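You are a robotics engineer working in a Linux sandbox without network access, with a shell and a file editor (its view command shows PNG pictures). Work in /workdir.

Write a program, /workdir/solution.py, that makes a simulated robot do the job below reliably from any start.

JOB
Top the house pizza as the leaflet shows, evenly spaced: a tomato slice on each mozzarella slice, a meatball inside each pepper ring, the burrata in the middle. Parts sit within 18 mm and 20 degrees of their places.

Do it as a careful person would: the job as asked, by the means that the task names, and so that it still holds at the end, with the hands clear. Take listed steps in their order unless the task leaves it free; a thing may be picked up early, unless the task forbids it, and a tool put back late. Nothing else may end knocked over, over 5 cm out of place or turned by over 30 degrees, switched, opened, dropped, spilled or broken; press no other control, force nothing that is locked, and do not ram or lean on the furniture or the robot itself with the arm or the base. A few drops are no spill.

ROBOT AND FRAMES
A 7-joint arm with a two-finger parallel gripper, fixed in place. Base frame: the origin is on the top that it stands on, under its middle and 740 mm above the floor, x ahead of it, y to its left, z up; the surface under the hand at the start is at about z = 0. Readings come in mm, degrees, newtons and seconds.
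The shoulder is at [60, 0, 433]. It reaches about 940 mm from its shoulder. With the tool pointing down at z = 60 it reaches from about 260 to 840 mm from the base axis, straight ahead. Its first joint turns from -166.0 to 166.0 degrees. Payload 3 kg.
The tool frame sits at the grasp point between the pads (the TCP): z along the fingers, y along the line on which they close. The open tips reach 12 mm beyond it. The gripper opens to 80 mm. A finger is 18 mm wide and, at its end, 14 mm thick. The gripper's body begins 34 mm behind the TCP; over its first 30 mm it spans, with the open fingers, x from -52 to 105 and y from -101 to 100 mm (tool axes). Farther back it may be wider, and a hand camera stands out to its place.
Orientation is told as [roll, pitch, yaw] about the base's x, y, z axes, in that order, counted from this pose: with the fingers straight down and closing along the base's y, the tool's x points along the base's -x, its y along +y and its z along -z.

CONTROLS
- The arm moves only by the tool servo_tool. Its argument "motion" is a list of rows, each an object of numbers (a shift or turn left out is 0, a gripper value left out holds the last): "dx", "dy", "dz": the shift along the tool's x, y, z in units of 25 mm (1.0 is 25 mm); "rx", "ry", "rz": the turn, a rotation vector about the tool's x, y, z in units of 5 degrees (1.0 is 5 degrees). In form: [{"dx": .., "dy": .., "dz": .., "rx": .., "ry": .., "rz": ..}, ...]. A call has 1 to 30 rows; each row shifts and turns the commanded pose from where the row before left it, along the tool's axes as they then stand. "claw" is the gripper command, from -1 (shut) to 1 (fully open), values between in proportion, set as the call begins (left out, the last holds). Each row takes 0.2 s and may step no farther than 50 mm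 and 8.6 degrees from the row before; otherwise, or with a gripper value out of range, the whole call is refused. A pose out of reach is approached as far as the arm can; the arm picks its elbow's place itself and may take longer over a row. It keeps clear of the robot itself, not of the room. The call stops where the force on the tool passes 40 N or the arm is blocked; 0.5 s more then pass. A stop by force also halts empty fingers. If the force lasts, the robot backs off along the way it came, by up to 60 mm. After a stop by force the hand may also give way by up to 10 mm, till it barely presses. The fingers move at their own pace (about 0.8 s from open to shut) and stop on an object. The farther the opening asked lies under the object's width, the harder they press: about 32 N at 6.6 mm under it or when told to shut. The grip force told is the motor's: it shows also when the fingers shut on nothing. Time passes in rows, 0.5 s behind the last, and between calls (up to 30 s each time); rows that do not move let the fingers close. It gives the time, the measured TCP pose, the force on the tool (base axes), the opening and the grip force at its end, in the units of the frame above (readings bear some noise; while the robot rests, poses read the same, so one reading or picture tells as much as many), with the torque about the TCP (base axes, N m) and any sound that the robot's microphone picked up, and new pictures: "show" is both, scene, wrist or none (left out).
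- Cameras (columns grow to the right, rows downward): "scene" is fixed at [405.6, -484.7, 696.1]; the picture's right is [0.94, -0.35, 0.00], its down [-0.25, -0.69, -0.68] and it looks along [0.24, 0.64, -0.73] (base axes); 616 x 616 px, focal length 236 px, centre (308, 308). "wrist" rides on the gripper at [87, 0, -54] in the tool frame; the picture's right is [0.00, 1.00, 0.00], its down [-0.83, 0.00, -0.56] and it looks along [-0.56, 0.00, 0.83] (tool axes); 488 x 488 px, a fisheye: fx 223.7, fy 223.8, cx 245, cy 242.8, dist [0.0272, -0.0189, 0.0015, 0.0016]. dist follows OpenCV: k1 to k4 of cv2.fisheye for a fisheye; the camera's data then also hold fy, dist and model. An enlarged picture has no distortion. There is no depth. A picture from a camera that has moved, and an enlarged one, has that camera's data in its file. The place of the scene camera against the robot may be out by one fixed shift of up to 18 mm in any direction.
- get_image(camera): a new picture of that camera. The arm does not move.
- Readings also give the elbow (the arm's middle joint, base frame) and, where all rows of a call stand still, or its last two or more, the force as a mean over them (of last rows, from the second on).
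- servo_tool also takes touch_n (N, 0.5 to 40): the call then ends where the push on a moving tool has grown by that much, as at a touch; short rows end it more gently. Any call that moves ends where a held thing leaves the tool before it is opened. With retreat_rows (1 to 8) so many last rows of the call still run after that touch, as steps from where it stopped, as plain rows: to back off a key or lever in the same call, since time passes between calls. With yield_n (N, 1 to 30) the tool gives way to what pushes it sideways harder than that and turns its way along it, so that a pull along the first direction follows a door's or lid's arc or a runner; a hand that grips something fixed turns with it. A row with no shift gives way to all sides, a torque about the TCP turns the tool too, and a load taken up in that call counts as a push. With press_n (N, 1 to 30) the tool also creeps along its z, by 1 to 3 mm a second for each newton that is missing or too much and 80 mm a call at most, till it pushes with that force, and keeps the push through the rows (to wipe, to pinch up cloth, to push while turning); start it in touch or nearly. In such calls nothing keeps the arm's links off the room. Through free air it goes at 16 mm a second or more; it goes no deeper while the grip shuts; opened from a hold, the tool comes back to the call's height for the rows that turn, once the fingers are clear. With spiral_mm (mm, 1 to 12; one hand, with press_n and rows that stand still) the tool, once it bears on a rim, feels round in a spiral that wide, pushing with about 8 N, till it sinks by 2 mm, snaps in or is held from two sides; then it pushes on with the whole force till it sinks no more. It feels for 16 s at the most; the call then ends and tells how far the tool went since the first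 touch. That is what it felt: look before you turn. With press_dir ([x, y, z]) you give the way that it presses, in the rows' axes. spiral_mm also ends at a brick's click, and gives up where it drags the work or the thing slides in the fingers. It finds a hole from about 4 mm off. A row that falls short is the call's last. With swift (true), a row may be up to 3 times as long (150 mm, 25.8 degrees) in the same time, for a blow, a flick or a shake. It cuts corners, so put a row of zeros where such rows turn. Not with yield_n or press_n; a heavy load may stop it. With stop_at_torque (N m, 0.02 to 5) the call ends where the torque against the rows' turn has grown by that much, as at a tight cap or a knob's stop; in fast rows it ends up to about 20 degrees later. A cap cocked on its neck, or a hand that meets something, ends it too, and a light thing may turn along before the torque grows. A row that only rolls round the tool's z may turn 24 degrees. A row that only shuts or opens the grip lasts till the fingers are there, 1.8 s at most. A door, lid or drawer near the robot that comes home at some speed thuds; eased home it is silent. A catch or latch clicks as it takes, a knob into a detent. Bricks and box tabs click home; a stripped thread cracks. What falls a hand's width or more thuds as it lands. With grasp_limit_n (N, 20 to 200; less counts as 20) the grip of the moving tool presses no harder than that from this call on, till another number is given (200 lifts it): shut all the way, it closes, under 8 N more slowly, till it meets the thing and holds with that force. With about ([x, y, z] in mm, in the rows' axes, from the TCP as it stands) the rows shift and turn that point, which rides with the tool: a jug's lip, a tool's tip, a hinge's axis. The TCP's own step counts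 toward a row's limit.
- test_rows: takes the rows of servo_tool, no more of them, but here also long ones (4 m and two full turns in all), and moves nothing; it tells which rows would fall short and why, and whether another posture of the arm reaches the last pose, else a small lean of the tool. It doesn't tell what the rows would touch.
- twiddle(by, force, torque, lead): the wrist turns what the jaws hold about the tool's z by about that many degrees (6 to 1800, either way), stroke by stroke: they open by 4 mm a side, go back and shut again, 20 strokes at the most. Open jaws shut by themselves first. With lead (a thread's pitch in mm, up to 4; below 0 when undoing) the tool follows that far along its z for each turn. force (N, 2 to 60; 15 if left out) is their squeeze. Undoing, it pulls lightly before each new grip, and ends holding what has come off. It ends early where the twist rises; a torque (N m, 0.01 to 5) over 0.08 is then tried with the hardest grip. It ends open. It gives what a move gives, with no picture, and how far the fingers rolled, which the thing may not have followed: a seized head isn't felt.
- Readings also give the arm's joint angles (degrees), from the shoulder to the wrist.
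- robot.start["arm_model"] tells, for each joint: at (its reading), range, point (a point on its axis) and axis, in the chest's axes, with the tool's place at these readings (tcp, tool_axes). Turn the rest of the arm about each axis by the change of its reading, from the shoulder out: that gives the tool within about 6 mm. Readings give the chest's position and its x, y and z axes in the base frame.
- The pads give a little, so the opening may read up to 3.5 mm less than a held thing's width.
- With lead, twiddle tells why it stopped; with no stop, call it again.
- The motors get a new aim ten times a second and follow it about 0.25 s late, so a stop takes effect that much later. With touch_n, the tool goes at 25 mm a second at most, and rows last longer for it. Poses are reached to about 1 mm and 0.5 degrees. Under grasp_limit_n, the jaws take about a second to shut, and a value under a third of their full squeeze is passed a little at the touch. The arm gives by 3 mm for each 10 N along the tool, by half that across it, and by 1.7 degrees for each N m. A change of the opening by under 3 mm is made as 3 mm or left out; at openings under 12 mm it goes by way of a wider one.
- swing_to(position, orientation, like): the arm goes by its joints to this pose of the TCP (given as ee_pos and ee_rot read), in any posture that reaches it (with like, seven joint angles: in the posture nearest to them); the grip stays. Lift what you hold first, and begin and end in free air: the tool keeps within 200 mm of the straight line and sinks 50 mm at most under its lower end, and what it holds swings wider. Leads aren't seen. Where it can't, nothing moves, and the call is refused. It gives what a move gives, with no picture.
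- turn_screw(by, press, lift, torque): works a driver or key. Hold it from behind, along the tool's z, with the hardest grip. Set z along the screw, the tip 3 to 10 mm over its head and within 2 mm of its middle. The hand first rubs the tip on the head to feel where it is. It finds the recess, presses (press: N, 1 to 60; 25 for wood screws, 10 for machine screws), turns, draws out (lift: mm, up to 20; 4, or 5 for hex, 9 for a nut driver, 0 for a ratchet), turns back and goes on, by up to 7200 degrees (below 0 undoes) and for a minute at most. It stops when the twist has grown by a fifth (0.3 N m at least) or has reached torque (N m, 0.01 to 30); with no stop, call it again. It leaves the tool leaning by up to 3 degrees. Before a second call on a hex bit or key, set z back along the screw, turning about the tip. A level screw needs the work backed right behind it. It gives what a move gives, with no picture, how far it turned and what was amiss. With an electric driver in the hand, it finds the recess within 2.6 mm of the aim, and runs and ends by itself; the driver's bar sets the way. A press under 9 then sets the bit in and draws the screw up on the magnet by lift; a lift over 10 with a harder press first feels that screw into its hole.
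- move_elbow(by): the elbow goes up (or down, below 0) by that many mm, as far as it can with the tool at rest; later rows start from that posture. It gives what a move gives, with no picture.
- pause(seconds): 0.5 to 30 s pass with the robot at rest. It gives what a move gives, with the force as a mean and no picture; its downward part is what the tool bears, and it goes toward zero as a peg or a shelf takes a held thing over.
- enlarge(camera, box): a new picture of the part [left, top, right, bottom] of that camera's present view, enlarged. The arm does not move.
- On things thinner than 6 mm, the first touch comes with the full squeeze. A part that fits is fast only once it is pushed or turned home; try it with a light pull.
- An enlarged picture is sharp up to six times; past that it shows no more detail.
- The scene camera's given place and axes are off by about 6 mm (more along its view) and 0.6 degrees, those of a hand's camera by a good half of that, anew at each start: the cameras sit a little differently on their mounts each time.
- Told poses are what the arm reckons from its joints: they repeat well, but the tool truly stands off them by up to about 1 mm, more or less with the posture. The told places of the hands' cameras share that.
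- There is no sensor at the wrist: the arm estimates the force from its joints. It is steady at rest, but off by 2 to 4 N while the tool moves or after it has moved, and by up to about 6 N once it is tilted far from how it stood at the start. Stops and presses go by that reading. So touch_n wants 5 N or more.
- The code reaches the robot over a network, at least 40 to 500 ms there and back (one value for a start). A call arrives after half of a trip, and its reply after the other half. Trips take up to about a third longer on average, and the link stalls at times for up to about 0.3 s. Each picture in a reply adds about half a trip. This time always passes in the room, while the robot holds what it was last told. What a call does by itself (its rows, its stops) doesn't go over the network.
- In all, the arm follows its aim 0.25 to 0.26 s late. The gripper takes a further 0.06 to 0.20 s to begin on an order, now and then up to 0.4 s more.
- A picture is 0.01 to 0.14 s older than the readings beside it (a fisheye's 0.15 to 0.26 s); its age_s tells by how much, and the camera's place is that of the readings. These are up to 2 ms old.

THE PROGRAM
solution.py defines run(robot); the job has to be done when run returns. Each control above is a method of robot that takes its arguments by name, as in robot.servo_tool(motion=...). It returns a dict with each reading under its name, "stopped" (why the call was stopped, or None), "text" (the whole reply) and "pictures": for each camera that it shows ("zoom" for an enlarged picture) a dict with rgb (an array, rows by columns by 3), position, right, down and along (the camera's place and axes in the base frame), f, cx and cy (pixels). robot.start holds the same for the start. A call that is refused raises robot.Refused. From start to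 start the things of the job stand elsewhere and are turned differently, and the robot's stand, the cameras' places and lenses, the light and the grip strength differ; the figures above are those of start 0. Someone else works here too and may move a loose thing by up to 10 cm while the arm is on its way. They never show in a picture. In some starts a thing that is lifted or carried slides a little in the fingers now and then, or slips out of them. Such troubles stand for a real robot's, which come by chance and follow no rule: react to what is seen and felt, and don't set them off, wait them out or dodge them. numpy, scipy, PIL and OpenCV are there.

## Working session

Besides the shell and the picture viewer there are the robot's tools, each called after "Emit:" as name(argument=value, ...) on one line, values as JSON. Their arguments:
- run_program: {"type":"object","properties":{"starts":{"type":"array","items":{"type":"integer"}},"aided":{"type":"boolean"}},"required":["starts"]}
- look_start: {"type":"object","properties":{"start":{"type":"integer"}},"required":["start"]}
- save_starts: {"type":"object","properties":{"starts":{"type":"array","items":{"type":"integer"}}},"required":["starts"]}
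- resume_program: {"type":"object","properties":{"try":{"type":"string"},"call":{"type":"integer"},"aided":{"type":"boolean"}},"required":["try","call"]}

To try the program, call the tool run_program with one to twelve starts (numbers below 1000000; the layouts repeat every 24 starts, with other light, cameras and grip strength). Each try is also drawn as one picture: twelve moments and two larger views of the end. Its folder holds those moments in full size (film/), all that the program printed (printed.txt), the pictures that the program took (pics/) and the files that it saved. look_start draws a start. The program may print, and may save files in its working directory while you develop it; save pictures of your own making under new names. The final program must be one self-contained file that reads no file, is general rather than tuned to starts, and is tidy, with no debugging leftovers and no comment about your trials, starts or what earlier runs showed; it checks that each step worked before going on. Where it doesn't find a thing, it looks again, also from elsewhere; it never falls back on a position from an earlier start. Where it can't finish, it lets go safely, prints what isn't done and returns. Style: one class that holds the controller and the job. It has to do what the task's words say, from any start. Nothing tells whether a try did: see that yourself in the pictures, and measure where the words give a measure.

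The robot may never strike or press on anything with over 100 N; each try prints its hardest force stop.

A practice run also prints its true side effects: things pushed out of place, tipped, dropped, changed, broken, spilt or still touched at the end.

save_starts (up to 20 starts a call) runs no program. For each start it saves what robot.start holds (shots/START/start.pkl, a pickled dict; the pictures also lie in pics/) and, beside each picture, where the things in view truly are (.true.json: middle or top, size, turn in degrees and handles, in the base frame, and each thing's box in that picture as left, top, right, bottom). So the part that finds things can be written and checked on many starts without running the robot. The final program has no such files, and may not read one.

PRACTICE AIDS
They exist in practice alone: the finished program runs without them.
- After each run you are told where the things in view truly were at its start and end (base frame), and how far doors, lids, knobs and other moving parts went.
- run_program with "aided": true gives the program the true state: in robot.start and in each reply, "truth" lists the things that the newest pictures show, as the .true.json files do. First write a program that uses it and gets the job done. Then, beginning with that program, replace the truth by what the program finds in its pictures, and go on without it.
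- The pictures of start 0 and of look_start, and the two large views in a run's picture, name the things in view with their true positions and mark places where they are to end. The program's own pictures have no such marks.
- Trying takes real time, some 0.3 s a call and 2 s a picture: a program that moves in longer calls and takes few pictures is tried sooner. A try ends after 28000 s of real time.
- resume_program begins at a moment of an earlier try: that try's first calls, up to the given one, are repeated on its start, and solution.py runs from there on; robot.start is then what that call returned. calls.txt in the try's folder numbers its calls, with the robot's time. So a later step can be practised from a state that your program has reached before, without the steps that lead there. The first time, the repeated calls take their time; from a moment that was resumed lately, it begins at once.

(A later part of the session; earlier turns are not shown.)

```bash
cd /workdir/dev; cat p_see.py
```

```text
    # ---------------------------------------------------------------- pictures

    @staticmethod
    def ramp(values, zero, one):
        """A soft threshold that runs from 0 to 1 between two values."""
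        return np.clip((values - zero) / (one - zero), 0, 1)

    def take_picture(self):
        """A picture from the hand camera, taken at rest."""
        self.servo([{}], show="wrist")
        return self.reading["pictures"]["wrist"]

    def develop(self, picture):
        """A picture's camera, corrected for its mount, and its colour maps."""
        axes = np.c_[picture["right"], picture["down"], picture["along"]]
        rows, columns = np.indices(picture["rgb"].shape[:2])
        in_lens = np.hypot(columns - picture["cx"], rows - picture["cy"]) < 0.48 * len(rows)
        smooth = cv2.GaussianBlur(picture["rgb"].astype(np.float32), (0, 0), 0.7)
        logs = np.log(smooth + 6) - self.colour_cast
        red, warm = logs[..., 0] - logs[..., 1], logs[..., 1] - logs[..., 2]
        hue, chroma = np.degrees(np.arctan2(warm, red)), np.hypot(red, warm)
        ramp = self.ramp
        maps = {
            "green": ramp(red, -0.1, -0.3) * ramp(warm, 0.05, 0.2),
            "yellow": ramp(warm, 0.35, 0.7) * ramp(red, -0.2, 0.05) * ramp(hue, 42, 60),
            "red": ramp(red, 0.1, 0.32) * ramp(hue - 25 * ramp(red, 0.6, 1.1), 33, 23),
            "brown": ramp(chroma, 0.15, 0.35) * ramp(chroma, 1.05, 0.8) * ramp(hue, 19, 29) * ramp(hue, 68, 52),
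            "white": 1.6 * logs.min(-1) + 0.3 * ramp(warm, 0, 0.1) * ramp(chroma, 0.35, 0.2),
            "pale": ramp(chroma, 0.3, 0.2),
        }
        view = SimpleNamespace(
            picture=picture, logs=logs, maps=maps, eye=picture["position"] + axes @ self.mount_error[:3],
            axes=axes @ Rotation.from_rotvec(self.mount_error[3:], degrees=True).as_matrix(),
            clear=(in_lens & (rows < picture["cy"] + FINGER_ROW * picture["f"])).astype(np.float32))
        if self.held is not None:
            position, tool_axes = self.tool_frame()
            load = position + (self.held.offset + 1.2 * (self.held.outline - self.held.offset)) @ tool_axes.T
            cv2.fillConvexPoly(view.clear, cv2.convexHull(np.int32(np.transpose(self.project(view, load)))), 0)
        return view

    @staticmethod
    def project(view, points):
        """The columns and the rows of points in a fisheye picture."""
        x, y, z = np.moveaxis((points - view.eye) @ view.axes, -1, 0)
        picture, aside = view.picture, np.hypot(x, y) + 1e-9
        angle = np.minimum(np.arctan2(aside, z), 1.5)
        scale = angle * np.polyval([*picture["dist"][::-1], 1], angle ** 2) / aside
        return picture["cx"] + picture["f"] * scale * x, picture["cy"] + picture["fy"] * scale * y

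    def sample(self, view, points, *images):
        """The values of maps of a picture where these points appear."""
        columns, rows = self.project(view, points)
        return [ndimage.map_coordinates(image.astype(np.float32), [rows, columns], order=1) for image in images]

    def in_sight(self, eyes, points):
        """Whether neither the robot's plate nor the leaflet hides the points from the eyes."""
        share = np.linspace(0.02, 1, 25).reshape((-1,) + (1,) * max(eyes.ndim, points.ndim))
        line = points + share * (eyes - points)
        return np.minimum(self.plate_distance(line), self.leaflet_distance(line)).min(0) > 0

    def trace(self, view, colour, points, normals, reach):
        """How far along each normal the colour falls off most, and whether it clearly does."""
        offsets = np.linspace(-reach, reach, 41)
        lines = points[:, None] + offsets[:, None] * normals[:, None]
        values, clear = self.sample(view, lines, view.maps[colour], view.clear)
        pixel = np.linalg.norm(points.mean(0) - view.eye) / view.picture["f"]
        blur = max(pixel, 0.6) / (offsets[1] - offsets[0])
        fall = -ndimage.gaussian_filter1d(values, blur, order=1, mode="nearest") * blur * 3.5
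        peak = (fall * (1 - 0.4 * (offsets / reach) ** 2)).argmax(1)
        near = np.maximum(fall, 0) ** 4 * (np.abs(np.arange(len(offsets)) - peak[:, None]) <= 2 * blur)
        seen = (clear.min(1) > 0.5) & self.in_sight(view.eye, points + 3 * normals)
        return near @ offsets / (near.sum(1) + 1e-12), seen & (fall.max(1) > 0.2), seen

    @staticmethod
    def robust_fit(design, offsets, usable, spread, tolerance):
        """Least squares that sets outliers aside; spread is how far each unknown is expected from 0."""
        weights, scale = usable.astype(float), 4 * tolerance
        for _ in range(8):
            normal = design.T @ (weights[:, None] * design) + np.diag((tolerance / np.asarray(spread)) ** 2)
            solution = np.linalg.solve(normal, design.T @ (weights * offsets))
            misfit = offsets - design @ solution
            scale = max(0.6 * scale, tolerance)
            weights = usable / (1 + (misfit / scale) ** 2) ** 2
        return solution, usable & (np.abs(misfit) < 1.3 * tolerance)

    def overhead(self, view, centre, extent, cell, *images):
        """A level grid around a centre, and maps of a picture as seen from straight above on it."""
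        line = np.arange(-extent, extent + 1, cell)
        grid = centre + np.stack([*np.meshgrid(line, line, indexing="ij"), np.zeros((len(line),) * 2)], -1)
        return grid, self.sample(view, grid, *images)

    @staticmethod
    def ring_mean(image, clear, inner, outer):
        """The mean of what is in view between two radii (in cells) around each cell."""
        reach = int(np.ceil(outer))
        radius = np.hypot(*np.mgrid[-reach:reach + 1, -reach:reach + 1])
        kernel = ((radius >= inner) & (radius <= outer)).astype(np.float32)
        share = cv2.filter2D(clear, -1, kernel / kernel.sum())
        mean = cv2.filter2D(image * clear, -1, kernel / kernel.sum()) / np.maximum(share, 1e-3)
        return np.where(share > 0.45, mean, np.nan)

    @staticmethod
    def peaks(score, least, spacing):
        """The cells of the local maxima of a score, best first."""
        score = np.nan_to_num(score, nan=-1.0)
        cells = np.argwhere((score == ndimage.maximum_filter(score, spacing)) & (score > least))
        return [tuple(cell) for cell in cells[np.argsort(-score[tuple(cells.T)])]]

    # ---------------------------------------------------------------- finding board, pizza and leaflet

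    def green_patch(self):
        """The rectangle around the largest green patch that the hand camera sees; None without one."""
        view = self.develop(self.take_picture())
        grid, (green,) = self.overhead(view, np.r_[view.eye[:2], BOARD_TOP], 750, 5, view.maps["green"] * view.clear)
        green = ndimage.binary_opening(green > 0.5, iterations=2)
        labels, _ = ndimage.label(ndimage.binary_dilation(green, iterations=14))
        areas = np.bincount(labels[green], minlength=1)
        if areas.max() < 500:
            return None
        centre, size, yaw = cv2.minAreaRect(np.float32(grid[green & (labels == areas.argmax())][:, :2]))
        return SimpleNamespace(centre=np.r_[centre, 0], yaw=yaw + 90 * (size[1] > size[0]),
                               whole=np.allclose(sorted(size, reverse=True), 2 * BOARD_HALF, atol=35))

    def find_board(self):
        """Looks for the green board from where the hand is, and then from one bearing after another."""
        for bearing in (None, 45, 0, 90, -45, 135, -90):
            if bearing is not None:
                self.travel(self.survey_pose(SHOULDER + 420 * self.heading(bearing), bearing))
            patch = self.green_patch()
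            for _ in range(2):
                if patch is not None and not patch.whole:
                    self.travel(self.survey_pose(patch.centre, self.bearing(patch.centre)))
                    patch = self.green_patch()
            if patch is not None and patch.whole:
                self.board = patch
                return
        raise Setback("the board is not in sight")

    def balance_colours(self, views):
        """Takes the camera's colour cast from the grey table around the board."""
        samples = []
        for view in views:
            grid, (clear, *logs) = self.overhead(view, self.board.centre, 450, 10, view.clear, *view.logs.transpose(2, 0, 1))
            samples.append(np.stack(logs, -1)[(clear > 0.99) & (np.abs(self.off_board(grid) - 55) < 35)])
        samples = np.vstack(samples)
        self.colour_cast += np.median(samples - samples.mean(1, keepdims=True), axis=0)

    def fit_flat(self, views, colour, centre, yaw, edge, normals, heights, reaches):
        """Moves a level outline until it fits the pictures; gives centre, yaw and the points seen and fitting.

        The edge shows at the first of the heights from within the outline, and at the second from outside.
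        """
        for reach in reaches:
            turn = Rotation.from_euler("z", yaw, degrees=True)
            points, outward = centre + turn.apply(edge), turn.apply(normals)
            traces = [self.trace(view, colour, points + np.outer(np.where(
                np.sum((view.eye - points) * outward, 1) < 0, *heights), UP), outward, reach) for view in views]
            offsets, usable, seen = np.concatenate(traces, axis=1)
            design = np.c_[outward[:, :2], np.radians(np.cross(edge, normals)[:, 2]), np.ones(len(edge))]
            change, fits = self.robust_fit(np.tile(design, (len(views), 1)), offsets, usable > 0, (20, 20, 5, 1),
                                           1 + 0.007 * views[0].eye[2])
            centre, yaw = centre + np.r_[change[:2], 0], yaw + change[2]
        return centre, yaw, seen.sum(), fits.sum()

    def fit_board(self, views):
        side, share = self.combinations(range(0, 360, 90), np.linspace(-0.92, 0.92, 24))
        normals = self.heading(side).round()
        edge = (normals + share[:, None] * np.cross(UP, normals)) * np.r_[BOARD_HALF, 0]
        self.board.centre, self.board.yaw, _, _ = self.fit_flat(
            views, "green", self.board.centre, self.board.yaw, edge, normals, (BOARD_TOP, 0), (30, 14, 10))

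    def fit_pizza(self, views, centre):
        """The middle of the sauce near a guess, the share of its rim that is in view and the share of that which fits."""
        normals = self.heading(np.arange(0, 360, 5))
        centre, _, seen, fitting = self.fit_flat(views, "red", centre, 0.0, SAUCE_RADIUS * normals, normals,
                                                 (SAUCE_TOP, CRUST_TOP), (20, 12, 10))
        return centre, seen / len(normals), fitting / max(seen, 1)

    def find_pizza(self, views):
        """The middle of the red disc on the board; None if the pictures show none."""
        red = clear = 0
        for view in views:
            grid, flat = self.overhead(view, self.board.centre + SAUCE_TOP * UP, 450, 6,
                                       view.maps["red"] * view.clear, view.clear)
            red, clear = red + flat[0], clear + flat[1]
        red, clear, radius = red / np.maximum(clear, 1e-3), np.minimum(clear, 1), SAUCE_RADIUS / 6
        score = self.ring_mean(red, clear, 0.6 * radius, radius) - self.ring_mean(red, clear, radius, 1.3 * radius)
        for cell in self.peaks(np.where(self.off_board(grid) < 60, score, 0), 0.25, int(radius))[:3]:
            centre, seen, support = self.fit_pizza(views, grid[cell] * [1, 1, 0])
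            if seen > 0.5 and support > 0.45:
                return centre
        return None

    def follow_pizza(self, view):
        """Notes if the pizza, with all that lies on it, is no longer where it was."""
        centre, seen, support = self.fit_pizza([view], self.pizza)
        if seen < 0.5 or self.apart(view.eye, self.pizza) > 1.2 * view.eye[2]:
            return
        if support < 0.45:
            centre = self.find_pizza([view])
        if centre is not None and self.apart(centre, self.pizza) > 12:
            for thing in self.things:
                if self.on_pizza(thing.centre):
                    thing.centre = thing.centre + centre - self.pizza
                    self.unsettle([thing], 10)
            self.pizza = centre

    def sheet_match(self, views, stands, spacing):
        """How well the leaflet's red drawings match the pictures, at each stand (foot, yaw, lean and cant)."""
        along, down = self.combinations(np.arange(6, SHEET_WIDTH, spacing), np.arange(62, SHEET_LENGTH, spacing))
        reach = np.min([np.hypot((along - x) / a, (down - y) / b) for x, y, a, b in SHEET_DRAWINGS], axis=0)
        drawn = self.ramp(reach, 1.1, 0.9)
        run, rise, _ = self.heading(SHEET_SLOPE)
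        sheet = np.c_[along - SHEET_WIDTH / 2, np.outer(SHEET_LENGTH - down, (run, rise)) + (STAND_LIP, 0)]
        points = stands[:, None, :3] + sheet @ Rotation.from_euler("ZYX", stands[:, 3:], degrees=True).as_matrix().transpose(0, 2, 1)
        weights = drawn - drawn.mean()
        return sum(self.sample(view, points, (0.65 - view.maps["pale"]) * view.clear)[0] @ weights for view in views) / (
            weights @ drawn)

    def fit_stand(self, views, stand, steps):
        """The match and the stand that fit the pictures best, searched from a stand by these steps."""
        fit = optimize.minimize(lambda change: -self.sheet_match(views, (stand + change @ steps)[None], 6)[0],
                                np.zeros(len(steps)), method="Nelder-Mead",
                                options={"initial_simplex": np.eye(len(steps) + 1, len(steps)), "xatol": 0.03, "fatol": 0.001})
        return -fit.fun, stand + fit.x @ steps

    def find_leaflet(self, views):
        """Finds the leaflet that faces the pizza, upright or tipped, and with it which way its plan lies."""
        yaw, aside, away = self.combinations(self.board.yaw + np.add.outer(range(0, 360, 90), range(-14, 15, 7)).ravel(),
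                                             range(-260, 261, 20), range(100, 420, 16))
        feet = self.pizza + aside[:, None] * self.heading(yaw) + away[:, None] * self.heading(yaw + 90)
        stands = np.c_[feet, yaw, 0 * yaw, 0 * yaw]
        scores = np.concatenate([self.sheet_match(views, batch, 25) for batch in np.array_split(stands, 10)])
        steps = np.diag([12, 12, 12, 4, 4, 4])
        upright, tipped = (max((self.fit_stand(views, stand, free) for stand in stands[np.argsort(-scores)[:3]]),
                               key=lambda fit: fit[0]) for free in (steps[[0, 1, 3]], steps))
        match, stand = tipped if tipped[0] > 1.1 * upright[0] else upright
        if match < 0.6:
            raise Setback("the leaflet is not in sight")
        self.leaflet = SimpleNamespace(foot=stand[:3], axes=Rotation.from_euler("ZYX", stand[3:], degrees=True).as_matrix())
        self.plan_top = stand[3] + 90 + self.wrap(self.board.yaw - stand[3], 90)

    def map_out(self, pictures):
        """Finds everything in pictures from all sides, and finds it anew once the camera is calibrated."""
        self.balance_colours([self.develop(picture) for picture in pictures])
< truncated lines 247-309 >
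...rmals * self.radii_within((flat @ normals.T).max(0))[:, None]
            offsets, usable, seen = self.trace(view, KINDS[kind].colour, points, normals, reach)
            change, fits = self.robust_fit(WAVES, offsets, usable, spread, 0.7 + 0.002 * distance)
            centre = centre + change[:2] @ frame
        fit = SimpleNamespace(kind=kind, centre=centre, seen=seen.mean(), support=fits.sum() / max(seen.sum(), 1))
        self.describe(view, fit, points + change[:2] @ frame, frame)
        return fit

    def tipped_axis(self, view, ball, centre):
        """Where the top of a ball points whose outline shows it on its side; None for any other outline."""
        size, normals = KINDS[ball], WAVES[:, :2] @ self.across_sight(view, centre)
        offsets, usable, _ = self.trace(view, size.colour, centre + 0.92 * size.radius * normals, normals,
                                        0.4 * size.radius)
        if usable.mean() < 0.8:
            return None
        hat = WAVES[usable, :3] @ np.linalg.pinv(WAVES[usable, :3])

        def misfit(kind, ups):
            radii, heights = self.profile(kind)
            along = (ups @ normals.T)[..., None]
            model = self.radii_within((radii * np.sqrt(np.maximum(1 - along ** 2, 0)) + heights * along).max(-1))
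            errors = (offsets - model)[:, usable] / (0.08 * size.radius)
            errors -= errors @ hat
            for _ in range(6):
                errors -= np.clip(errors, -1, 1) @ hat
            return np.minimum(errors ** 2, 1).mean(1)

        tilts, bearings = self.combinations((0, 15, 30, 60, 75, 90, 105, 120, 135), np.arange(0, 360, 7.5))
        level, rise, _ = self.heading(90 - tilts).T
        ups = level[:, None] * self.heading(bearings) + rise[:, None] * UP
        misfits = misfit(ball, ups)
        upright = min(misfits[tilts < 45].min(), misfit("mozzarella", UP[None])[0] if ball == "burrata" else 1)
        return self.heading(bearings[misfits.argmin()]) if misfits.min() < min(upright - 0.06, 0.3) else None

    def fit_topping(self, view, kind, centre, up):
        """Fits a topping's outline, and fits it anew if it turns out to be a ball on its side."""
        fit = self.fit_outline(view, kind, centre, up)
        ball = next((name for name in PROFILES if KINDS[name].colour == KINDS[kind].colour), None)
        slant = self.slant(view, fit.centre)
        if (ball is None or fit.fill < 0.8 or slant > 0.55 or np.linalg.norm(fit.centre - view.eye) > 290
                or self.nearest("ring", fit.centre, 20) is not None):
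            return fit
        tipped = self.tipped_axis(view, ball, fit.centre)
        if tipped is not None:
            fit = self.fit_outline(view, ball, self.settle(ball, view.eye, fit.centre)[0], tipped)
        if tipped is not None or slant < 0.25:
            fit.tipped = tipped
        return fit

    def describe(self, view, fit, outline, frame):
        """Adds to a fit how its inside is coloured, how uneven that is and what lies around it."""
        colour, middle = KINDS[fit.kind].colour, outline.mean(0)
        core = (0.62 * (outline - middle) * np.sqrt(np.linspace(0.02, 1, 8))[:, None, None]).reshape(-1, 3)
        maps = [view.clear] + [view.maps[name] for name in (colour, "pale", "green")]
        inside, rim, around = (self.sample(view, middle + offsets, *maps)
                               for offsets in (core, 0.88 * (outline - middle), 1.35 * (outline - middle)))
        shown = (inside[0] > 0.5) & self.in_sight(view.eye, middle + core)
        count = max(shown.sum(), 1)
        plane, values = np.c_[core @ frame.T, np.ones(len(core))] * shown[:, None], inside[1] * shown
        fit.relief = np.linalg.norm(values - plane @ np.linalg.lstsq(plane, values, rcond=None)[0]) / np.sqrt(count)
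        fit.fill = inside[2 if colour == "white" else 1] @ shown / count
        fit.framed, fit.pale_rim = inside[0].mean(), rim[2].mean()
        fit.contrast = values.sum() / count - np.median(around[1])
        fit.ground = np.maximum(around[2], around[3]) @ around[0] / max(around[0].sum(), 1)

    def seeded_fits(self, view):
        """The tomato slices on the pizza, where their five seeds tell them from the sauce."""
        cell, kind = CELL / 2, "tomato"
        grid, (clear, red, pallor) = self.overhead(view, self.pizza + 39 * UP, PAN_RADIUS, cell, view.clear,
                                                   view.maps["red"], view.logs[..., 1] - view.logs[..., 0])
        specks = (ndimage.gaussian_filter(pallor, 0.9) - ndimage.gaussian_filter(pallor, 2.5)) * (clear > 0.99)
        score = np.zeros_like(specks)
        for turn in range(0, 72, 8):
            shifts = np.round(SEED_RADIUS / cell * self.heading(turn + 36 * np.arange(10))[:, :2]).astype(int)
            around = np.array([np.roll(specks, shift, (0, 1)) for shift in shifts])
            score = np.maximum(score, around[::2].min(0) - np.maximum(around[1::2].max(0), 0))
        score *= self.ring_mean(red, clear, 0, 1.5 * SEED_RADIUS / cell) > 0.85
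        return [SimpleNamespace(kind=kind, centre=grid[peak] - KINDS[kind].height / 2 * UP, seen=1.0, support=1.0)
                for peak in self.peaks(score, 0.03, 25)]

    # ---------------------------------------------------------------- keeping track of the toppings

    def off_line(self, view, fit, point):
        """How far a point lies from the line of sight to a fit."""
        return np.linalg.norm(np.cross(point - view.eye, self.unit(fit.centre - view.eye)))

    def slant(self, view, point):
        """The sine of the angle between the line of sight to a point and the vertical."""
        return self.apart(point, view.eye) / np.linalg.norm(point - view.eye)

    def convincing(self, view, fit, support):
        """Whether a fit shows a topping of its kind by itself, with at least that share of its outline."""
        spot, _ = self.settle(fit.kind, view.eye, fit.centre)
        reach = self.apart(spot, self.pizza)
        if fit.seen < 0.4 or fit.framed < 0.7 or fit.support < support or self.slant(view, fit.centre) > 0.76:
            return False
        if fit.kind == "ring":
            return fit.fill < 0.6
        if fit.kind == "tomato" and reach < SAUCE_RADIUS:
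            return False
        return fit.fill > 0.8 and fit.contrast > 0.25 and (reach < PAN_RADIUS + 25 or fit.ground > 0.7)

    def absent(self, view, fit):
        """Whether a fit shows that the topping which it started from is not there."""
        if fit.seen < 0.55 or self.slant(view, fit.centre) > 0.62:
            return False
        if fit.kind == "tomato" and self.apart(fit.centre, self.pizza) < SAUCE_RADIUS:
            return fit.fill < 0.4
        if fit.kind == "mozzarella" and self.nearest("tomato", fit.centre, 25):
            return fit.pale_rim < 0.08
        return fit.support < 0.45

    def stack_fits(self, view, base, top):
        """The fits of a mozzarella slice and of a tomato slice on it, near two guesses; none if there is no stack."""
        height = SAUCE_TOP + KINDS["mozzarella"].height
        fits = [self.fit_outline(view, kind, np.r_[guess[:2], height + side * KINDS[kind].height / 2], UP)
                for kind, guess, side in (("mozzarella", base, -1), ("tomato", top, 1))]
        covered = fits[0].fill < 0.8 and fits[0].pale_rim > 0.2 and fits[1].fill > 0.4 and self.apart(fits[0].centre, fits[1].centre) < 25
        return fits if covered and min(fit.seen for fit in fits) > 0.4 and fits[0].support > 0.48 < fits[1].support else []

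    def sightings(self, view, checks):
        """The toppings that a picture shows, starting with the fits made at the known ones."""
        fits = []

        def fresh(kind, point):
            return all(KINDS[fit.kind].colour != KINDS[kind].colour or self.off_line(view, fit, point) > 18 for fit in fits)

        def add(found):
            for fit in found:
                if fresh(fit.kind, fit.centre):
                    fits.append(fit)

        add(fit for _, fit in checks if self.convincing(view, fit, 0.55))
        if self.apart(view.eye, self.pizza) < 1.2 * view.eye[2]:
            add(self.seeded_fits(view))
        guesses = [(kind, *self.settle(kind, view.eye, point)) for kind, point in self.candidates(view)]
        for kind, point, up in guesses:
            if fresh(kind, point):
                fit = self.fit_topping(view, kind, point, up)
                add([fit] * bool(self.convincing(view, fit, 0.65)))
        slices = [(item.kind, item.centre) for item in self.things + fits]
        if min(self.surplus("tomato"), self.surplus("mozzarella")) < 0:
            slices += [guess[:2] for guess in guesses]
        for kind, point in slices:
            if kind == "tomato" and self.apart(point, self.pizza) < SAUCE_RADIUS and fresh("mozzarella", point - 11 * UP):
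                base = self.nearest("mozzarella", point, 25)
                add(self.stack_fits(view, point if base is None else base.centre, point))
        return fits

    def ray(self, view, fit):
        """Two weighted equations in a topping's middle and the camera's mount error, from one sighting."""
        line = fit.centre - view.eye
        across = self.heading(self.bearing(fit.centre, view.eye) + 90)
        frame = np.array([across, np.cross(self.unit(line), across) / (1 + 6 * self.slant(view, fit.centre) ** 4)])
        mount = -np.c_[frame @ view.axes, np.radians(np.cross(line, frame) @ view.axes)]
        doubt = (0.3 + 0.002 * np.linalg.norm(line)) / (fit.seen * fit.support)
        return np.c_[frame, mount, frame @ fit.centre + mount @ self.mount_error] / doubt

    @staticmethod
    def bounds(centre, doubts):
        """Equations of the same form that hold a topping near a point, with a doubt for each axis."""
        return np.c_[np.eye(3), np.zeros((3, 6)), centre] / np.array(doubts)[:, None]

    def new_thing(self, kind, centre, doubt, closest):
        """A topping resting near a point; closest is the distance from which its kind is known."""
        height, up = self.resting(kind, centre)
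        thing = SimpleNamespace(kind=kind, centre=np.r_[centre[:2], height], up=up, tipped=None, tries=0,
                                closest=closest, missed=None)
        self.unsettle([thing], doubt)
        return thing

    def unsettle(self, things, doubt):
        """Drops the sightings of toppings that may have shifted since."""
        for thing in things:
            thing.rays = [self.bounds(thing.centre, (doubt, doubt, np.inf))]

    def locate(self, thing):
        """Places a topping by its sightings: at its resting height, or higher once a try has failed there."""
        rays = np.vstack(thing.rays)

        def solve(height, doubt):
            rows = np.vstack([rays, self.bounds(height * UP, (np.inf, np.inf, doubt))])
            return np.linalg.lstsq(rows[:, :3], rows[:, 9] - rows[:, 3:9] @ self.mount_error, rcond=None)[0]

        for _ in range(2):
            height, thing.up = self.resting(thing.kind, thing.centre, thing.tipped)
            thing.centre = solve(height, 0.05)
        free = solve(height, 5.0)
        if thing.tries > 1 and free[2] > height + 3:
            thing.centre = free

    def calibrate(self):
        """Finds how the hand camera sits on its mount, from toppings seen from several poses before any was touched."""
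        rows = [np.c_[np.diag(1 / MOUNT_DOUBT), np.zeros(6)]]
        for thing in self.things:
            own = np.vstack(thing.rays + [self.bounds(thing.centre, (np.inf, np.inf, 1 + 20 * np.hypot(*thing.up[:2])))])
            rows.append(own[:, 3:] - own[:, :3] @ np.linalg.lstsq(own[:, :3], own[:, 3:], rcond=None)[0])
        rows = np.vstack(rows)
        self.mount_error, _ = self.robust_fit(rows[:, :6], rows[:, 6], np.ones(len(rows), bool), 100 * MOUNT_DOUBT, 3.0)

    def surplus(self, kind):
        """How many more toppings of a kind are known than the leaflet asks for."""
        return sum(item.kind == kind for item in self.things + [self.held] if item) - len(STEPS[kind])

    def knows(self, thing):
        return any(thing is other for other in self.things)

    def forget(self, thing):
        self.things = [other for other in self.things if other is not thing]

    def miss(self, thing, direction):
        """Forgets a topping that is one too many, or that was also missed from another direction."""
        if self.surplus(thing.kind) > 0 or (thing.missed is not None and self.angle(thing.missed, direction) > OTHER_VIEW):
            self.forget(thing)
        elif thing.missed is None:
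            thing.missed = direction

    def identify(self, thing, fit, distance):
        """Notes whether a ball is tipped, and tells a burrata from a mozzarella slice by that or by its knot."""
        tipped = getattr(fit, "tipped", thing.tipped) if self.rightings < MOST_RIGHTINGS else None
        if (tipped is None) != (thing.tipped is None):
            self.unsettle([thing], 10)
        thing.tipped = tipped
        if KINDS[fit.kind].colour == "white" and tipped is not None:
            thing.kind, thing.closest = "burrata", np.inf
        elif KINDS[fit.kind].colour == "white" and distance < thing.closest and fit.fill > 0.8:
            thing.kind, thing.closest = "burrata" if fit.relief > 0.046 else "mozzarella", distance

    def absorb(self, view):
        """Updates the known toppings from a picture: adds new ones, and drops those that are plainly gone."""
        checks = [(thing, self.fit_topping(view, thing.kind, thing.centre, thing.up)) for thing in self.things
                  if self.sample(view, thing.centre[None], view.clear)[0] > 0.5 and self.slant(view, thing.centre) < 0.76]
        found = []
        for fit in self.sightings(view, checks):
            distance = np.linalg.norm(fit.centre - view.eye)
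            alike = [thing for thing in self.things if KINDS[thing.kind].colour == KINDS[fit.kind].colour]
            thing = min(alike, key=lambda other: self.off_line(view, fit, other.centre), default=None)
            offset = np.inf if thing is None else self.off_line(view, fit, thing.centre)
            if offset > 28:
                thing = self.new_thing(fit.kind, self.settle(fit.kind, view.eye, fit.centre)[0], 30, np.inf)
                self.things.append(thing)
            elif offset > (4 + 0.025 * distance) * (1 if self.touched else 2):
                self.unsettle([thing], 30)
            self.identify(thing, fit, distance)
            thing.rays.append(self.ray(view, fit))
            thing.missed = None
            found.append(thing)
        for thing, fit in checks:
            if not any(thing is other for other in found) and self.absent(view, fit):
                self.miss(thing, view.eye - thing.centre)
        if not self.touched:
            self.calibrate()
        for thing in sorted(self.things, key=lambda other: other.kind == "tomato"):
            self.locate(thing)
```

```bash
cd /workdir/dev; cat p_log.py; cat sub.py; cat lg.sh; ls ..; ls ../*/ | head -50
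```

```text
import json, time, sys, functools
_LOG = open("log.txt", "w")
_META = open("meta.jsonl", "w")
def _fmt(v):
    if isinstance(v, np.ndarray): return str(np.round(v, 1).tolist()) if v.size < 9 else "arr"
    if isinstance(v, SimpleNamespace): return f"<{getattr(v,'kind','')} {_fmt(getattr(v,'centre',getattr(v,'point',None)))}>"
    if isinstance(v, (list, tuple)): return "(" + ", ".join(_fmt(x) for x in v[:4]) + ")"
    if isinstance(v, float): return f"{v:.1f}"
    if isinstance(v, dict): return "{}"
    return str(v)[:60]
def L(*a):
    print(*a, file=_LOG, flush=True)
_STACK = []
def _trace(name):
    f = getattr(PizzaTopper, name)
    @functools.wraps(f)
    def g(self, *a, **k):
        t = time.process_time(); _STACK.append(name)
        if name in ("pick", "put", "survey", "look_at", "search"): L(" " * len(_STACK) + f"> {name} {_fmt(a)} t={self.reading['time_s']}")
        try:
            r = f(self, *a, **k)
        except Exception as e:
            L(" " * len(_STACK) + f"! {name} {type(e).__name__} {e}"); raise
        finally:
            _STACK.pop()
        if name in ("plan_grasp", "plan_release", "route", "lower", "check_hold", "set_opening", "wait"):
            R = self.reading
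            L(" " * len(_STACK) + f"  {name} {_fmt(a)} -> {_fmt(r)} cpu={time.process_time()-t:.1f}" + (f" w={R['width']} g={R['grasp_force']} F={R['contact_force']}" if name in ("lower", "check_hold", "set_opening", "wait") else "") + (f" j={np.round(R['joint angles']).astype(int).tolist()}" if name == "lower" else ""))
        return r
    setattr(PizzaTopper, name, g)
for _n in ("pick", "put", "survey", "look_at", "plan_grasp", "plan_release", "route", "lower", "check_hold", "set_opening", "wait", "find_board", "look", "search", "clear_doubts"):
    _trace(_n)
_servo = PizzaTopper.servo
_COUNT = [0]
def _servo2(self, rows, **o):
    r = _servo(self, rows, **o); R = self.reading
    if r and "in row 1: the held" not in r or abs(R["joint angles"][2]) > 45: L("      stop:", r[:90], _fmt(self.pose()), R["joint angles"], R["contact_force"])
    if "heard" in R["text"] or "sound" in R["text"]: L("      SOUND:", [l for l in R["text"].split("\n") if "heard" in l or "sound" in l])
    if o.get("show"):
        h = self.held
        print(json.dumps(dict(n=_COUNT[0], tag="/".join(_STACK), t=R["time_s"], ee_pos=R["ee_pos"], ee_rot=R["ee_rot"], width=R["width"], force=R["grasp_force"], truth=R.get("truth"),
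              held=None if h is None else dict(kind=h.kind, offset=h.offset.tolist(), up=h.up.tolist()))), file=_META, flush=True)
        L("      picture", _COUNT[0], "/".join(_STACK), _fmt(self.pose()))
        _COUNT[0] += 1
    return r
PizzaTopper.servo = _servo2
_straighten = PizzaTopper.straighten_arm
def _straighten2(self):
    a = self.reading; _straighten(self); b = self.reading
    if a is not b: L("      straighten", np.round(a["joint angles"]).astype(int).tolist(), "->", np.round(b["joint angles"]).astype(int).tolist(), _fmt(self.pose()), b["stopped"], round(b["time_s"] - a["time_s"], 1), round(float(np.linalg.norm(np.subtract(a["ee_pos"], b["ee_pos"]))), 1))
PizzaTopper.straighten_arm = _straighten2
_NAME = {"mozzarella slice": "mozzarella", "vine tomato slice": "tomato", "yellow pepper ring": "ring", "beef meatball": "meatball", "burrata": "burrata"}
_absorb = PizzaTopper.absorb
def _absorb2(self, view):
    before = list(self.things); _absorb(self, view)
    if "look" not in _STACK: return
    T = [(_NAME[t["name"]], np.array(t["centre"], float), t.get("tilt")) for t in self.reading.get("truth") or [] if t["name"] in _NAME]
    def err(t):
        e = [(t.centre - c, tilt) for k, c, tilt in T if k == t.kind]
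        if not e: return None
        d, tilt = min(e, key=lambda v: np.linalg.norm(v[0])); return np.r_[d, tilt or 0]
    for t in before:
        if not self.knows(t): L("        FORGOT", _fmt(t), "err", _fmt(err(t)))
    for t in self.things:
        e = err(t)
        if not any(t is o for o in before): L("        NEW", _fmt(t), "err", _fmt(e))
        elif t.tipped is not None: L("        TIPPED", _fmt(t), _fmt(t.tipped), "err", _fmt(e))
        elif t.missed is not None: L("        MISSED", _fmt(t), "err", _fmt(e))
        elif e is not None and 5.5 < np.linalg.norm(e[:3]) < 25 and len(t.rays) > 1: L("        OFF", _fmt(t), "err", _fmt(e))
PizzaTopper.absorb = _absorb2
_map_out = PizzaTopper.map_out
def _map_out2(self, pictures):
    _map_out(self, pictures)
    L("  MAP board", _fmt(self.board.centre), round(self.board.yaw, 1), "pizza", _fmt(self.pizza), "leaflet", _fmt(self.leaflet.foot), _fmt(Rotation.from_matrix(self.leaflet.axes).as_euler("ZYX", degrees=True)), "top", round(self.plan_top), "mount", _fmt(self.mount_error), {k: int(self.surplus(k)) for k in STEPS if self.surplus(k)})
    L("  " + " ".join(_fmt(t) for t in self.things))
PizzaTopper.map_out = _map_out2
_finish = PizzaTopper.finish
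def _finish2(self):
    _finish(self)
    T = self.reading.get("truth") or []
    P = [np.array(t["centre"], float) for t in T if t["name"] == "sauced pizza"] or [self.pizza]
    out = []
    for kind, angles in STEPS.items():
        for a in angles:
            p = P[0] if a is None else P[0] + 72 * self.heading(round((self.plan_top + a) / 15) * 15)
            e = [(self.apart(np.array(t["centre"]), p), t.get("tilt"), t["centre"][2]) for t in T if _NAME.get(t["name"]) == kind]
            if e: d, tilt, z = min(e); out.append(f"{kind[:2]}{d:.0f}" + (f"/t{tilt}" if tilt else ""))
    builtins.print("END", " ".join(out), "t", self.reading["time_s"], "cpu", round(time.process_time()))
PizzaTopper.finish = _finish2
import builtins
_said = []
def print(*a, **k):
    if "file" not in k:
        L("PRINT", *a); _said.append(a)
        if _said.count(a) > 2: return
    builtins.print(*a, **k)
def sub(path,*pairs):
    path='/workdir/dev/'+path; p=open(path).read()
    for a,b in pairs:
        assert a in p,(path,a)
        p=p.replace(a,b)
    open(path,'w').write(p)
def between(path,a,b,new):
    path='/workdir/dev/'+path; p=open(path).read(); i=p.index(a); j=p.index(b,i+1) if b else len(p)
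    open(path,'w').write(p[:i]+new+p[j:])
#!/bin/bash
# lg.sh run from to : log between two picture numbers
awk -v a=$2 -v b=$3 '/picture [0-9]+/{n=$2} n>=a&&n<=b' /workdir/runs/$1/log.txt | grep -vE "route \(|plan_grasp|plan_release|  ! " | sed 's/^ *//; s/cpu=[0-9.]* //; s/-> None//; s/\.0\b//g; s/, /,/g' | cut -c1-${4:-150}
__pycache__
dev
pics
runs
shots
solution.py
start0
../__pycache__/:
solution.cpython-313.pyc

../dev/:
at.py
bench.py
build.sh
cam.py
colours.py
crop.py
data.py
e1.py
e2.py
e3.py
fake.py
fk.sh
head.py
leaflet.png
leaflet_plan.png
lg.sh
lie.py
lie2.py
lie3.py
lie4.py
m.png
m_burrata0.png
m_burrata40.png
m_meatball0.png
m_meatball40.png
mont.py
p_head.py
p_job.py
p_log.py
p_motion.py
p_see.py
p_see_v1.py
p_stub.py
p_tail.py
prof.py
rect.py
replay.py
sheet.py
sheet_scene0.png
sheet_scene1.png
sheet_wrist0.png
sheet_wrist1.png
show.py
sub.py
t1.py
t10.py
```

```bash
cd /workdir/dev; sed -n 244,312p p_see.py
```

```text
    def map_out(self, pictures):
        """Finds everything in pictures from all sides, and finds it anew once the camera is calibrated."""
        self.balance_colours([self.develop(picture) for picture in pictures])
        for _ in range(2):
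            views = [self.develop(picture) for picture in pictures]
            self.fit_board(views)
            self.pizza = self.find_pizza(views)
            if self.pizza is None:
                raise Setback("the pizza is not in sight")
            self.find_leaflet(views)
            self.things = []
            for picture in pictures:
                self.absorb(self.develop(picture))

    def look(self):
        view = self.develop(self.take_picture())
        self.follow_pizza(view)
        self.absorb(view)

    # ---------------------------------------------------------------- finding the toppings

    def candidates(self, view):
        """Spots in a picture that have a topping's colour and about its size."""
        names = ("white", "pale", "yellow", "red", "brown")
        grid, (clear, *flat) = self.overhead(view, np.r_[view.eye[:2], 22], min(1.3 * view.eye[2], 560), CELL,
                                             view.clear, *(view.maps[name] for name in names))
        flat = dict(zip(names, flat))
        clear = clear * (self.off_board(grid) < SEARCH_MARGIN).astype(np.float32)
        found = []
        for kind in ("mozzarella", "ring", "tomato", "meatball"):
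            image, radius = flat[KINDS[kind].colour], KINDS[kind].radius / CELL
            inside = self.ring_mean(image, clear, 0.75 * radius * (kind == "ring"), (1 if kind == "ring" else 0.8) * radius)
            score = inside - self.ring_mean(image, clear, 1.1 * radius, (1.3 if kind == "tomato" else 1.5) * radius)
            if kind == "mozzarella":
                score *= self.ring_mean(flat["pale"], clear, 0, 0.7 * radius) > 0.7
            found += [(kind, grid[cell]) for cell in self.peaks(score, 0.22, int(1.5 * radius))[:8]]
        return found

    def settle(self, kind, eye, point):
        """Where on the line of sight through a point a topping would rest, and its up direction."""
        for _ in range(3):
            height, up = self.resting(kind, point)
            point = eye + (point - eye) * (height - eye[2]) / (point[2] - eye[2])
        return point, up

    def across_sight(self, view, point):
        """Two unit vectors square to each other and to the line of sight to a point."""
        sight = self.unit(point - view.eye)
        across = self.unit(np.cross(view.axes[:, 1], sight))
        return np.array([across, np.cross(sight, across)])

    @staticmethod
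    def radii_within(extents):
        """The radii of the convex outline that extends this far in each direction of the compass."""
        return (extents[..., None, :] / np.maximum(WAVES[:, :2] @ WAVES[:, :2].T, 1e-3)).min(-1)

    def fit_outline(self, view, kind, centre, up):
        """Moves a topping's middle across the line of sight until its outline fits the picture."""
        model = self.outline(kind, up)
        spread = (8, 8, 0.4, 0.25, 0.25) + (0.5 if kind == "ring" else 0.01,) * 2
        for reach in (10, 7, 5):
            distance, sight = np.linalg.norm(centre - view.eye), self.unit(centre - view.eye)
            frame = self.across_sight(view, centre)
            normals = WAVES[:, :2] @ frame
            flat = (model - np.outer(model @ sight, sight)) * (distance / (distance + model @ sight))[:, None]
            points = centre + normals * self.radii_within((flat @ normals.T).max(0))[:, None]
            offsets, usable, seen = self.trace(view, KINDS[kind].colour, points, normals, reach)
            change, fits = self.robust_fit(WAVES, offsets, usable, spread, 0.7 + 0.002 * distance)
            centre = centre + change[:2] @ frame
```

```bash
cd /workdir/runs; ls | tail -8; cat ../dev/x_grip.py | head -60; grep -n "stop\|force stop" 023_start9/printed.txt | head; grep -n -i "stop" 023_start9/calls.txt | head; grep -n "stop:" 023_start9/log.txt | head
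```

```text
020_start14
021_start14
022_start10
022_start14
022_start2
022_start9
023_start14
023_start9


def run(robot):
    c = PizzaTopper(robot); c.survey(); rng = np.random.default_rng(1)
    def so(w, rows=[{}]):
        r = c.reading = robot.servo_tool(motion=rows, claw=float(w / 40 - 1)); return r
    def s(r): return f"{r['width']}/{r['grasp_force']}"
    for thing in [t for t in c.things if t.kind in ("tomato", "mozzarella")]:
        try:
            c.look_at(thing.centre); _, grasp, opening = c.plan_grasp(thing)
            if grasp is None: continue
            so(opening); c.travel(c.backed_off(grasp, HOVER)); c.look(); _, grasp, opening = c.plan_grasp(thing, like=grasp)
            c.travel(c.backed_off(grasp, HOVER)); c.lower(grasp)
        except Setback: c.withdraw(); continue
        W = 2 * KINDS[thing.kind].radius
        for depth in DEPTHS:
            out = []
            for _ in range(COUNT):
                a = so(W - depth, [{"dx": 0.002}]); b = robot.pause(seconds=0.5); out.append(s(a) + ">" + s(b))
                so(W + rng.uniform(5, 14))
            L("REPEAT", thing.kind[:3], W - depth, *out)
        c.withdraw()
DEPTHS, COUNT = (2.0, 3.0, 4.0), 6
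34:      stop: stopped in row 7: the force on the tool changed by as much as was asked; the commanded pos [692.1, 290.0, 34.5, 52.6, -0.1, -0.4] [23.5, 62.2, 1.3, 82.7, -2.5, 34.9, -26.3] [-0.7, 0.6, 2.3]
```

```bash
cd /workdir/runs; cat 023_start9/printed.txt | tail -8; head -5 023_start9/calls.txt | cut -c1-200; sed -n 30,40p 023_start9/log.txt | cut -c1-260; grep -h REPEAT 023_start*/log.txt | cut -c1-170
```

```text
1 1.4 s servo_tool
2 2.3 s servo_tool
3 4.5 s servo_tool
4 6.5 s servo_tool
5 8.2 s swing_to
  route ([759.2, 345.5, 134.6, 40.0, 0.1, -0.1], [692.0, 290.0, 111.0, 52.5, 0.0, 0.0]) -> ([692.0, 290.0, 111.0, 52.5, 0.0, 0.0]) cpu=0.0
      picture 8 look [692.1, 290.5, 110.8, 52.3, 0.0, 0.1]
  plan_grasp (<mozzarella [692.1, 289.9, 18.0]>) -> (0.0, [692.1, 289.9, 26.0, 52.5, 0.0, 0.0], 68.0) cpu=0.1
  route ([692.1, 290.5, 110.8, 52.3, 0.0, 0.1], [692.1, 289.9, 111.0, 52.5, 0.0, 0.0]) -> ([692.1, 289.9, 111.0, 52.5, 0.0, 0.0]) cpu=0.0
      stop: stopped in row 7: the force on the tool changed by as much as was asked; the commanded pos [692.1, 290.0, 34.5, 52.6, -0.1, -0.4] [23.5, 62.2, 1.3, 82.7, -2.5, 34.9, -26.3] [-0.7, 0.6, 2.3]
  lower ([692.1, 289.9, 26.0, 52.5, 0.0, 0.0]) -> 8.5 cpu=0.0 w=67.6 g=0.1 F=[-0.7, 0.6, 2.3] j=[24, 62, 1, 83, -2, 35, -26]
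REPEAT moz 52.0 52.0/1.3>52.0/0.2 52.0/0.6>52.0/0.1 51.7/0.6>51.7/0.5 52.0/0.6>52.0/1.0 51.7/0.0>51.7/0.1 52.8/0.9>52.8/1.2
REPEAT moz 51.0 50.7/0.2>50.7/0.8 50.7/0.3>50.7/0.6 51.5/0.5>51.5/1.1 51.5/0.0>51.5/0.5 51.5/0.6>51.5/0.8 51.2/0.0>51.2/0.8
REPEAT moz 50.0 50.2/0.1>50.2/0.0 50.2/0.2>50.2/0.1 50.2/0.8>49.9/0.1 49.9/0.3>49.9/0.0 49.9/0.4>49.9/0.1 49.9/0.3>49.9/0.0
 > look_at ([629.0, 351.5, 18.0]) t=188.9
   route ([689.9, 289.0, 109.4, 52.4, -0.2, -0.5], [672.5, 426.9, 134.0, 60.0, 0.0, 0.0]) -> ([672.5, 426.9, 134.0, 60.0, 0.0, 0.0]) cpu=0.0
REPEAT moz 52.0 52.2/1.8>52.2/1.1 50.5/1.9>50.2/1.6 50.2/0.9>50.2/1.0 50.5/2.2>53.2/0.0 50.5/1.9>53.2/0.1 50.0/1.6>53.0/0.0
REPEAT moz 51.0 50.0/1.9>49.8/1.7 49.8/2.0>49.8/2.7 51.5/1.9>51.2/2.3 50.0/3.1>50.0/2.1 49.8/1.9>49.8/2.1 51.2/1.9>51.2/2.0
REPEAT moz 50.0 49.5/1.5>49.5/2.7 49.8/3.0>49.8/3.1 50.2/2.8>50.5/2.6 49.5/2.3>49.5/2.5 42.5/10.9>50.2/1.3 49.5/2.7>49.5/2.6
REPEAT moz 52.0 50.5/1.9>50.5/1.4 50.8/1.3>50.8/0.7 52.0/1.1>52.0/0.9 52.0/0.7>52.0/0.9 50.8/2.0>50.8/1.0 52.0/1.3>52.0/0.8
REPEAT moz 51.0 51.0/0.4>51.2/1.0 50.0/0.8>50.0/0.7 50.2/1.6>50.0/1.3 49.8/1.7>49.8/1.1 51.0/0.9>51.0/1.4 51.0/0.7>51.0/0.7
REPEAT moz 50.0 49.0/1.8>49.0/2.0 50.0/1.6>50.0/1.1 48.5/3.7>50.0/0.4 49.0/0.9>49.0/1.6 49.2/1.2>49.2/0.9 49.0/1.1>49.0/1.5
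REPEAT moz 52.0 52.2/1.4>52.0/1.4 50.2/0.5>50.2/1.0 50.5/1.8>50.5/0.8 50.8/1.3>50.5/1.1 51.8/0.9>51.8/0.9 52.0/0.6>52.0/0.7
REPEAT moz 51.0 50.5/1.1>50.5/0.9 50.8/1.0>50.8/0.6 51.0/0.6>51.0/0.7 51.0/0.7>51.0/0.3 50.5/0.3>50.5/1.4 49.8/1.9>49.5/1.3
REPEAT moz 50.0 50.0/1.7>50.0/0.6 50.2/1.0>50.2/1.2 49.5/2.5>46.2/22.1 49.5/0.9>49.5/0.8 49.2/1.4>49.0/1.5 49.2/1.5>49.2/1.1
REPEAT tom 42.0 40.8/2.2>40.5/1.3 41.8/0.8>41.8/0.2 41.8/0.7>41.8/0.4 42.0/1.1>42.0/0.8 40.2/1.6>40.2/1.6 40.8/1.8>40.5/1.6
REPEAT tom 41.0 40.8/0.8>40.8/1.1 41.0/1.4>41.0/1.3 40.0/1.4>40.0/1.9 39.8/2.3>39.8/2.2 41.0/1.1>41.0/1.4 40.0/1.9>40.0/1.2
REPEAT tom 40.0 40.2/1.5>40.2/1.7 32.5/10.0>40.0/0.6 40.0/0.7>40.0/0.0 40.2/0.5>40.2/0.6 40.5/0.3>40.2/0.8 40.2/0.1>40.2/0.6
REPEAT tom 42.0 40.5/2.2>43.2/0.1 40.2/1.6>43.0/0.0 40.2/1.5>43.0/0.0 43.0/0.1>36.2/16.6 41.8/0.2>41.8/0.1 42.0/0.6>42.0/0.1
REPEAT tom 41.0 41.0/0.7>41.0/0.0 41.0/0.3>41.0/0.1 41.2/0.1>41.2/0.1 41.2/0.1>41.2/0.0 41.2/0.1>41.2/0.0 41.2/0.0>41.2/0.0
REPEAT tom 40.0 38.2/0.7>38.2/0.7 38.5/2.1>41.2/0.2 38.2/1.4>38.2/1.2 38.2/1.2>41.2/0.0 41.2/0.0>39.5/0.9 39.8/0.9>39.8/1.5
REPEAT tom 42.0 41.8/0.3>42.0/0.6 42.0/1.1>42.0/0.8 40.2/1.2>40.2/1.1 40.8/1.3>40.8/1.6 42.0/1.0>42.0/0.7 42.0/0.4>42.0/1.4
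REPEAT tom 41.0 40.5/1.2>40.5/1.2 40.0/1.7>40.0/1.9 39.8/1.5>39.8/1.3 41.0/1.4>41.0/1.1 40.5/1.2>40.5/0.7 40.0/1.4>40.0/1.7
REPEAT tom 40.0 36.0/4.0>36.0/24.1 38.8/2.2>38.8/1.6 39.8/0.4>40.0/1.0 40.0/1.3>40.0/1.1 38.5/2.8>38.5/1.8 38.5/1.5>38.5/1.4
REPEAT moz 52.0 50.4/1.6>50.4/1.1 51.7/0.6>52.0/1.0 50.7/1.3>50.4/1.0 50.4/1.0>50.4/1.1 50.4/1.2>50.4/0.4 50.4/1.7>50.2/0.7
REPEAT moz 51.0 50.7/2.0>50.2/0.8 50.2/1.4>50.2/0.9 50.2/1.3>50.2/1.4 50.2/1.1>50.2/0.7 50.2/0.7>50.2/0.7 50.2/0.8>50.2/1.1
REPEAT moz 50.0 48.6/2.9>49.9/1.4 49.1/1.4>49.1/2.1 48.6/2.8>50.4/2.2 43.7/9.4>49.7/2.3 50.2/2.1>50.2/1.6 43.4/9.7>48.4/23.8
REPEAT moz 52.0 52.0/1.3>52.0/0.2 52.0/0.6>52.0/0.1 51.7/0.6>51.7/0.5 52.0/0.6>52.0/1.0 51.7/0.0>51.7/0.1 52.8/0.9>52.8/1.2
REPEAT moz 51.0 50.7/0.2>50.7/0.8 50.7/0.3>50.7/0.6 51.5/0.5>51.5/1.1 51.5/0.0>51.5/0.5 51.5/0.6>51.5/0.8 51.2/0.0>51.2/0.8
REPEAT moz 50.0 50.2/0.1>50.2/0.0 50.2/0.2>50.2/0.1 50.2/0.8>49.9/0.1 49.9/0.3>49.9/0.0 49.9/0.4>49.9/0.1 49.9/0.3>49.9/0.0
REPEAT moz 52.0 52.0/0.7>52.0/0.4 50.7/1.1>50.7/1.2 51.7/0.9>51.7/0.1 52.0/1.1>52.0/1.0 50.7/1.4>50.4/1.3 51.7/1.3>51.7/0.6
REPEAT moz 51.0 51.2/0.6>51.0/0.7 50.2/0.7>49.9/1.2 50.7/1.7>50.2/1.0 49.9/1.5>49.9/1.5 51.2/1.7>51.0/0.3 50.2/1.2>50.2/1.6
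REPEAT moz 50.0 48.6/2.1>48.4/2.0 48.6/2.6>48.4/2.0 48.6/1.8>48.6/2.1 50.2/1.9>49.9/1.2 43.9/11.2>50.2/0.7 48.9/1.9>48.9/1.8
REPEAT tom 42.0 42.1/0.6>42.1/0.7 40.6/2.4>40.3/1.3 40.3/1.1>40.3/1.2 40.6/1.5>40.3/0.9 40.6/1.0>40.3/0.7 40.6/1.3>40.3/1.1
REPEAT tom 41.0 40.3/2.2>40.3/1.2 40.3/0.9>40.3/1.0 40.3/1.5>40.3/1.0 40.3/1.7>40.3/1.3 40.3/2.3>39.8/1.5 40.3/1.4>40.3/1.2
REPEAT tom 40.0 34.1/10.9>40.0/1.2 39.0/1.6>39.0/1.3 39.3/1.3>39.3/1.0 39.0/0.4>39.0/1.2 39.0/0.8>39.0/1.4 39.0/1.2>39.0/1.8
REPEAT tom 42.0 40.6/2.1>40.3/0.8 40.3/1.1>40.3/1.0 40.8/2.4>40.3/1.2 40.6/2.2>40.3/1.2 40.3/1.1>40.3/0.8 40.3/1.3>40.3/1.1
REPEAT tom 41.0 40.3/0.9>40.0/1.3 40.6/2.4>40.0/1.3 40.0/2.1>39.8/1.1 40.3/0.9>40.0/1.5 40.3/1.1>40.0/1.1 40.0/1.7>39.8/1.5
REPEAT tom 40.0 34.3/12.1>40.3/1.4 40.0/0.1>35.6/15.7 40.0/1.3>40.0/1.0 40.0/0.8>40.0/2.1 39.5/1.7>39.3/1.6 39.5/1.7>39.3/1.4
REPEAT tom 42.0 40.3/1.2>40.3/1.1 42.4/0.2>40.8/2.6 40.3/1.3>40.3/1.6 40.6/1.4>40.3/1.1 40.3/1.0>40.3/1.1 40.3/1.3>40.3/0.5
REPEAT tom 41.0 40.6/1.8>40.3/1.7 40.3/1.4>40.0/1.7 40.3/1.5>40.0/1.2 40.3/0.8>40.3/1.2 40.3/1.3>40.3/1.9 35.6/2.6>41.1/1.2
REPEAT tom 40.0 36.4/2.0>39.8/5.1 40.0/1.3>40.0/1.0 33.5/10.1>39.8/0.3 39.5/2.7>39.0/1.2 39.0/1.4>39.0/1.6 33.5/10.7>40.3/1.4
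```

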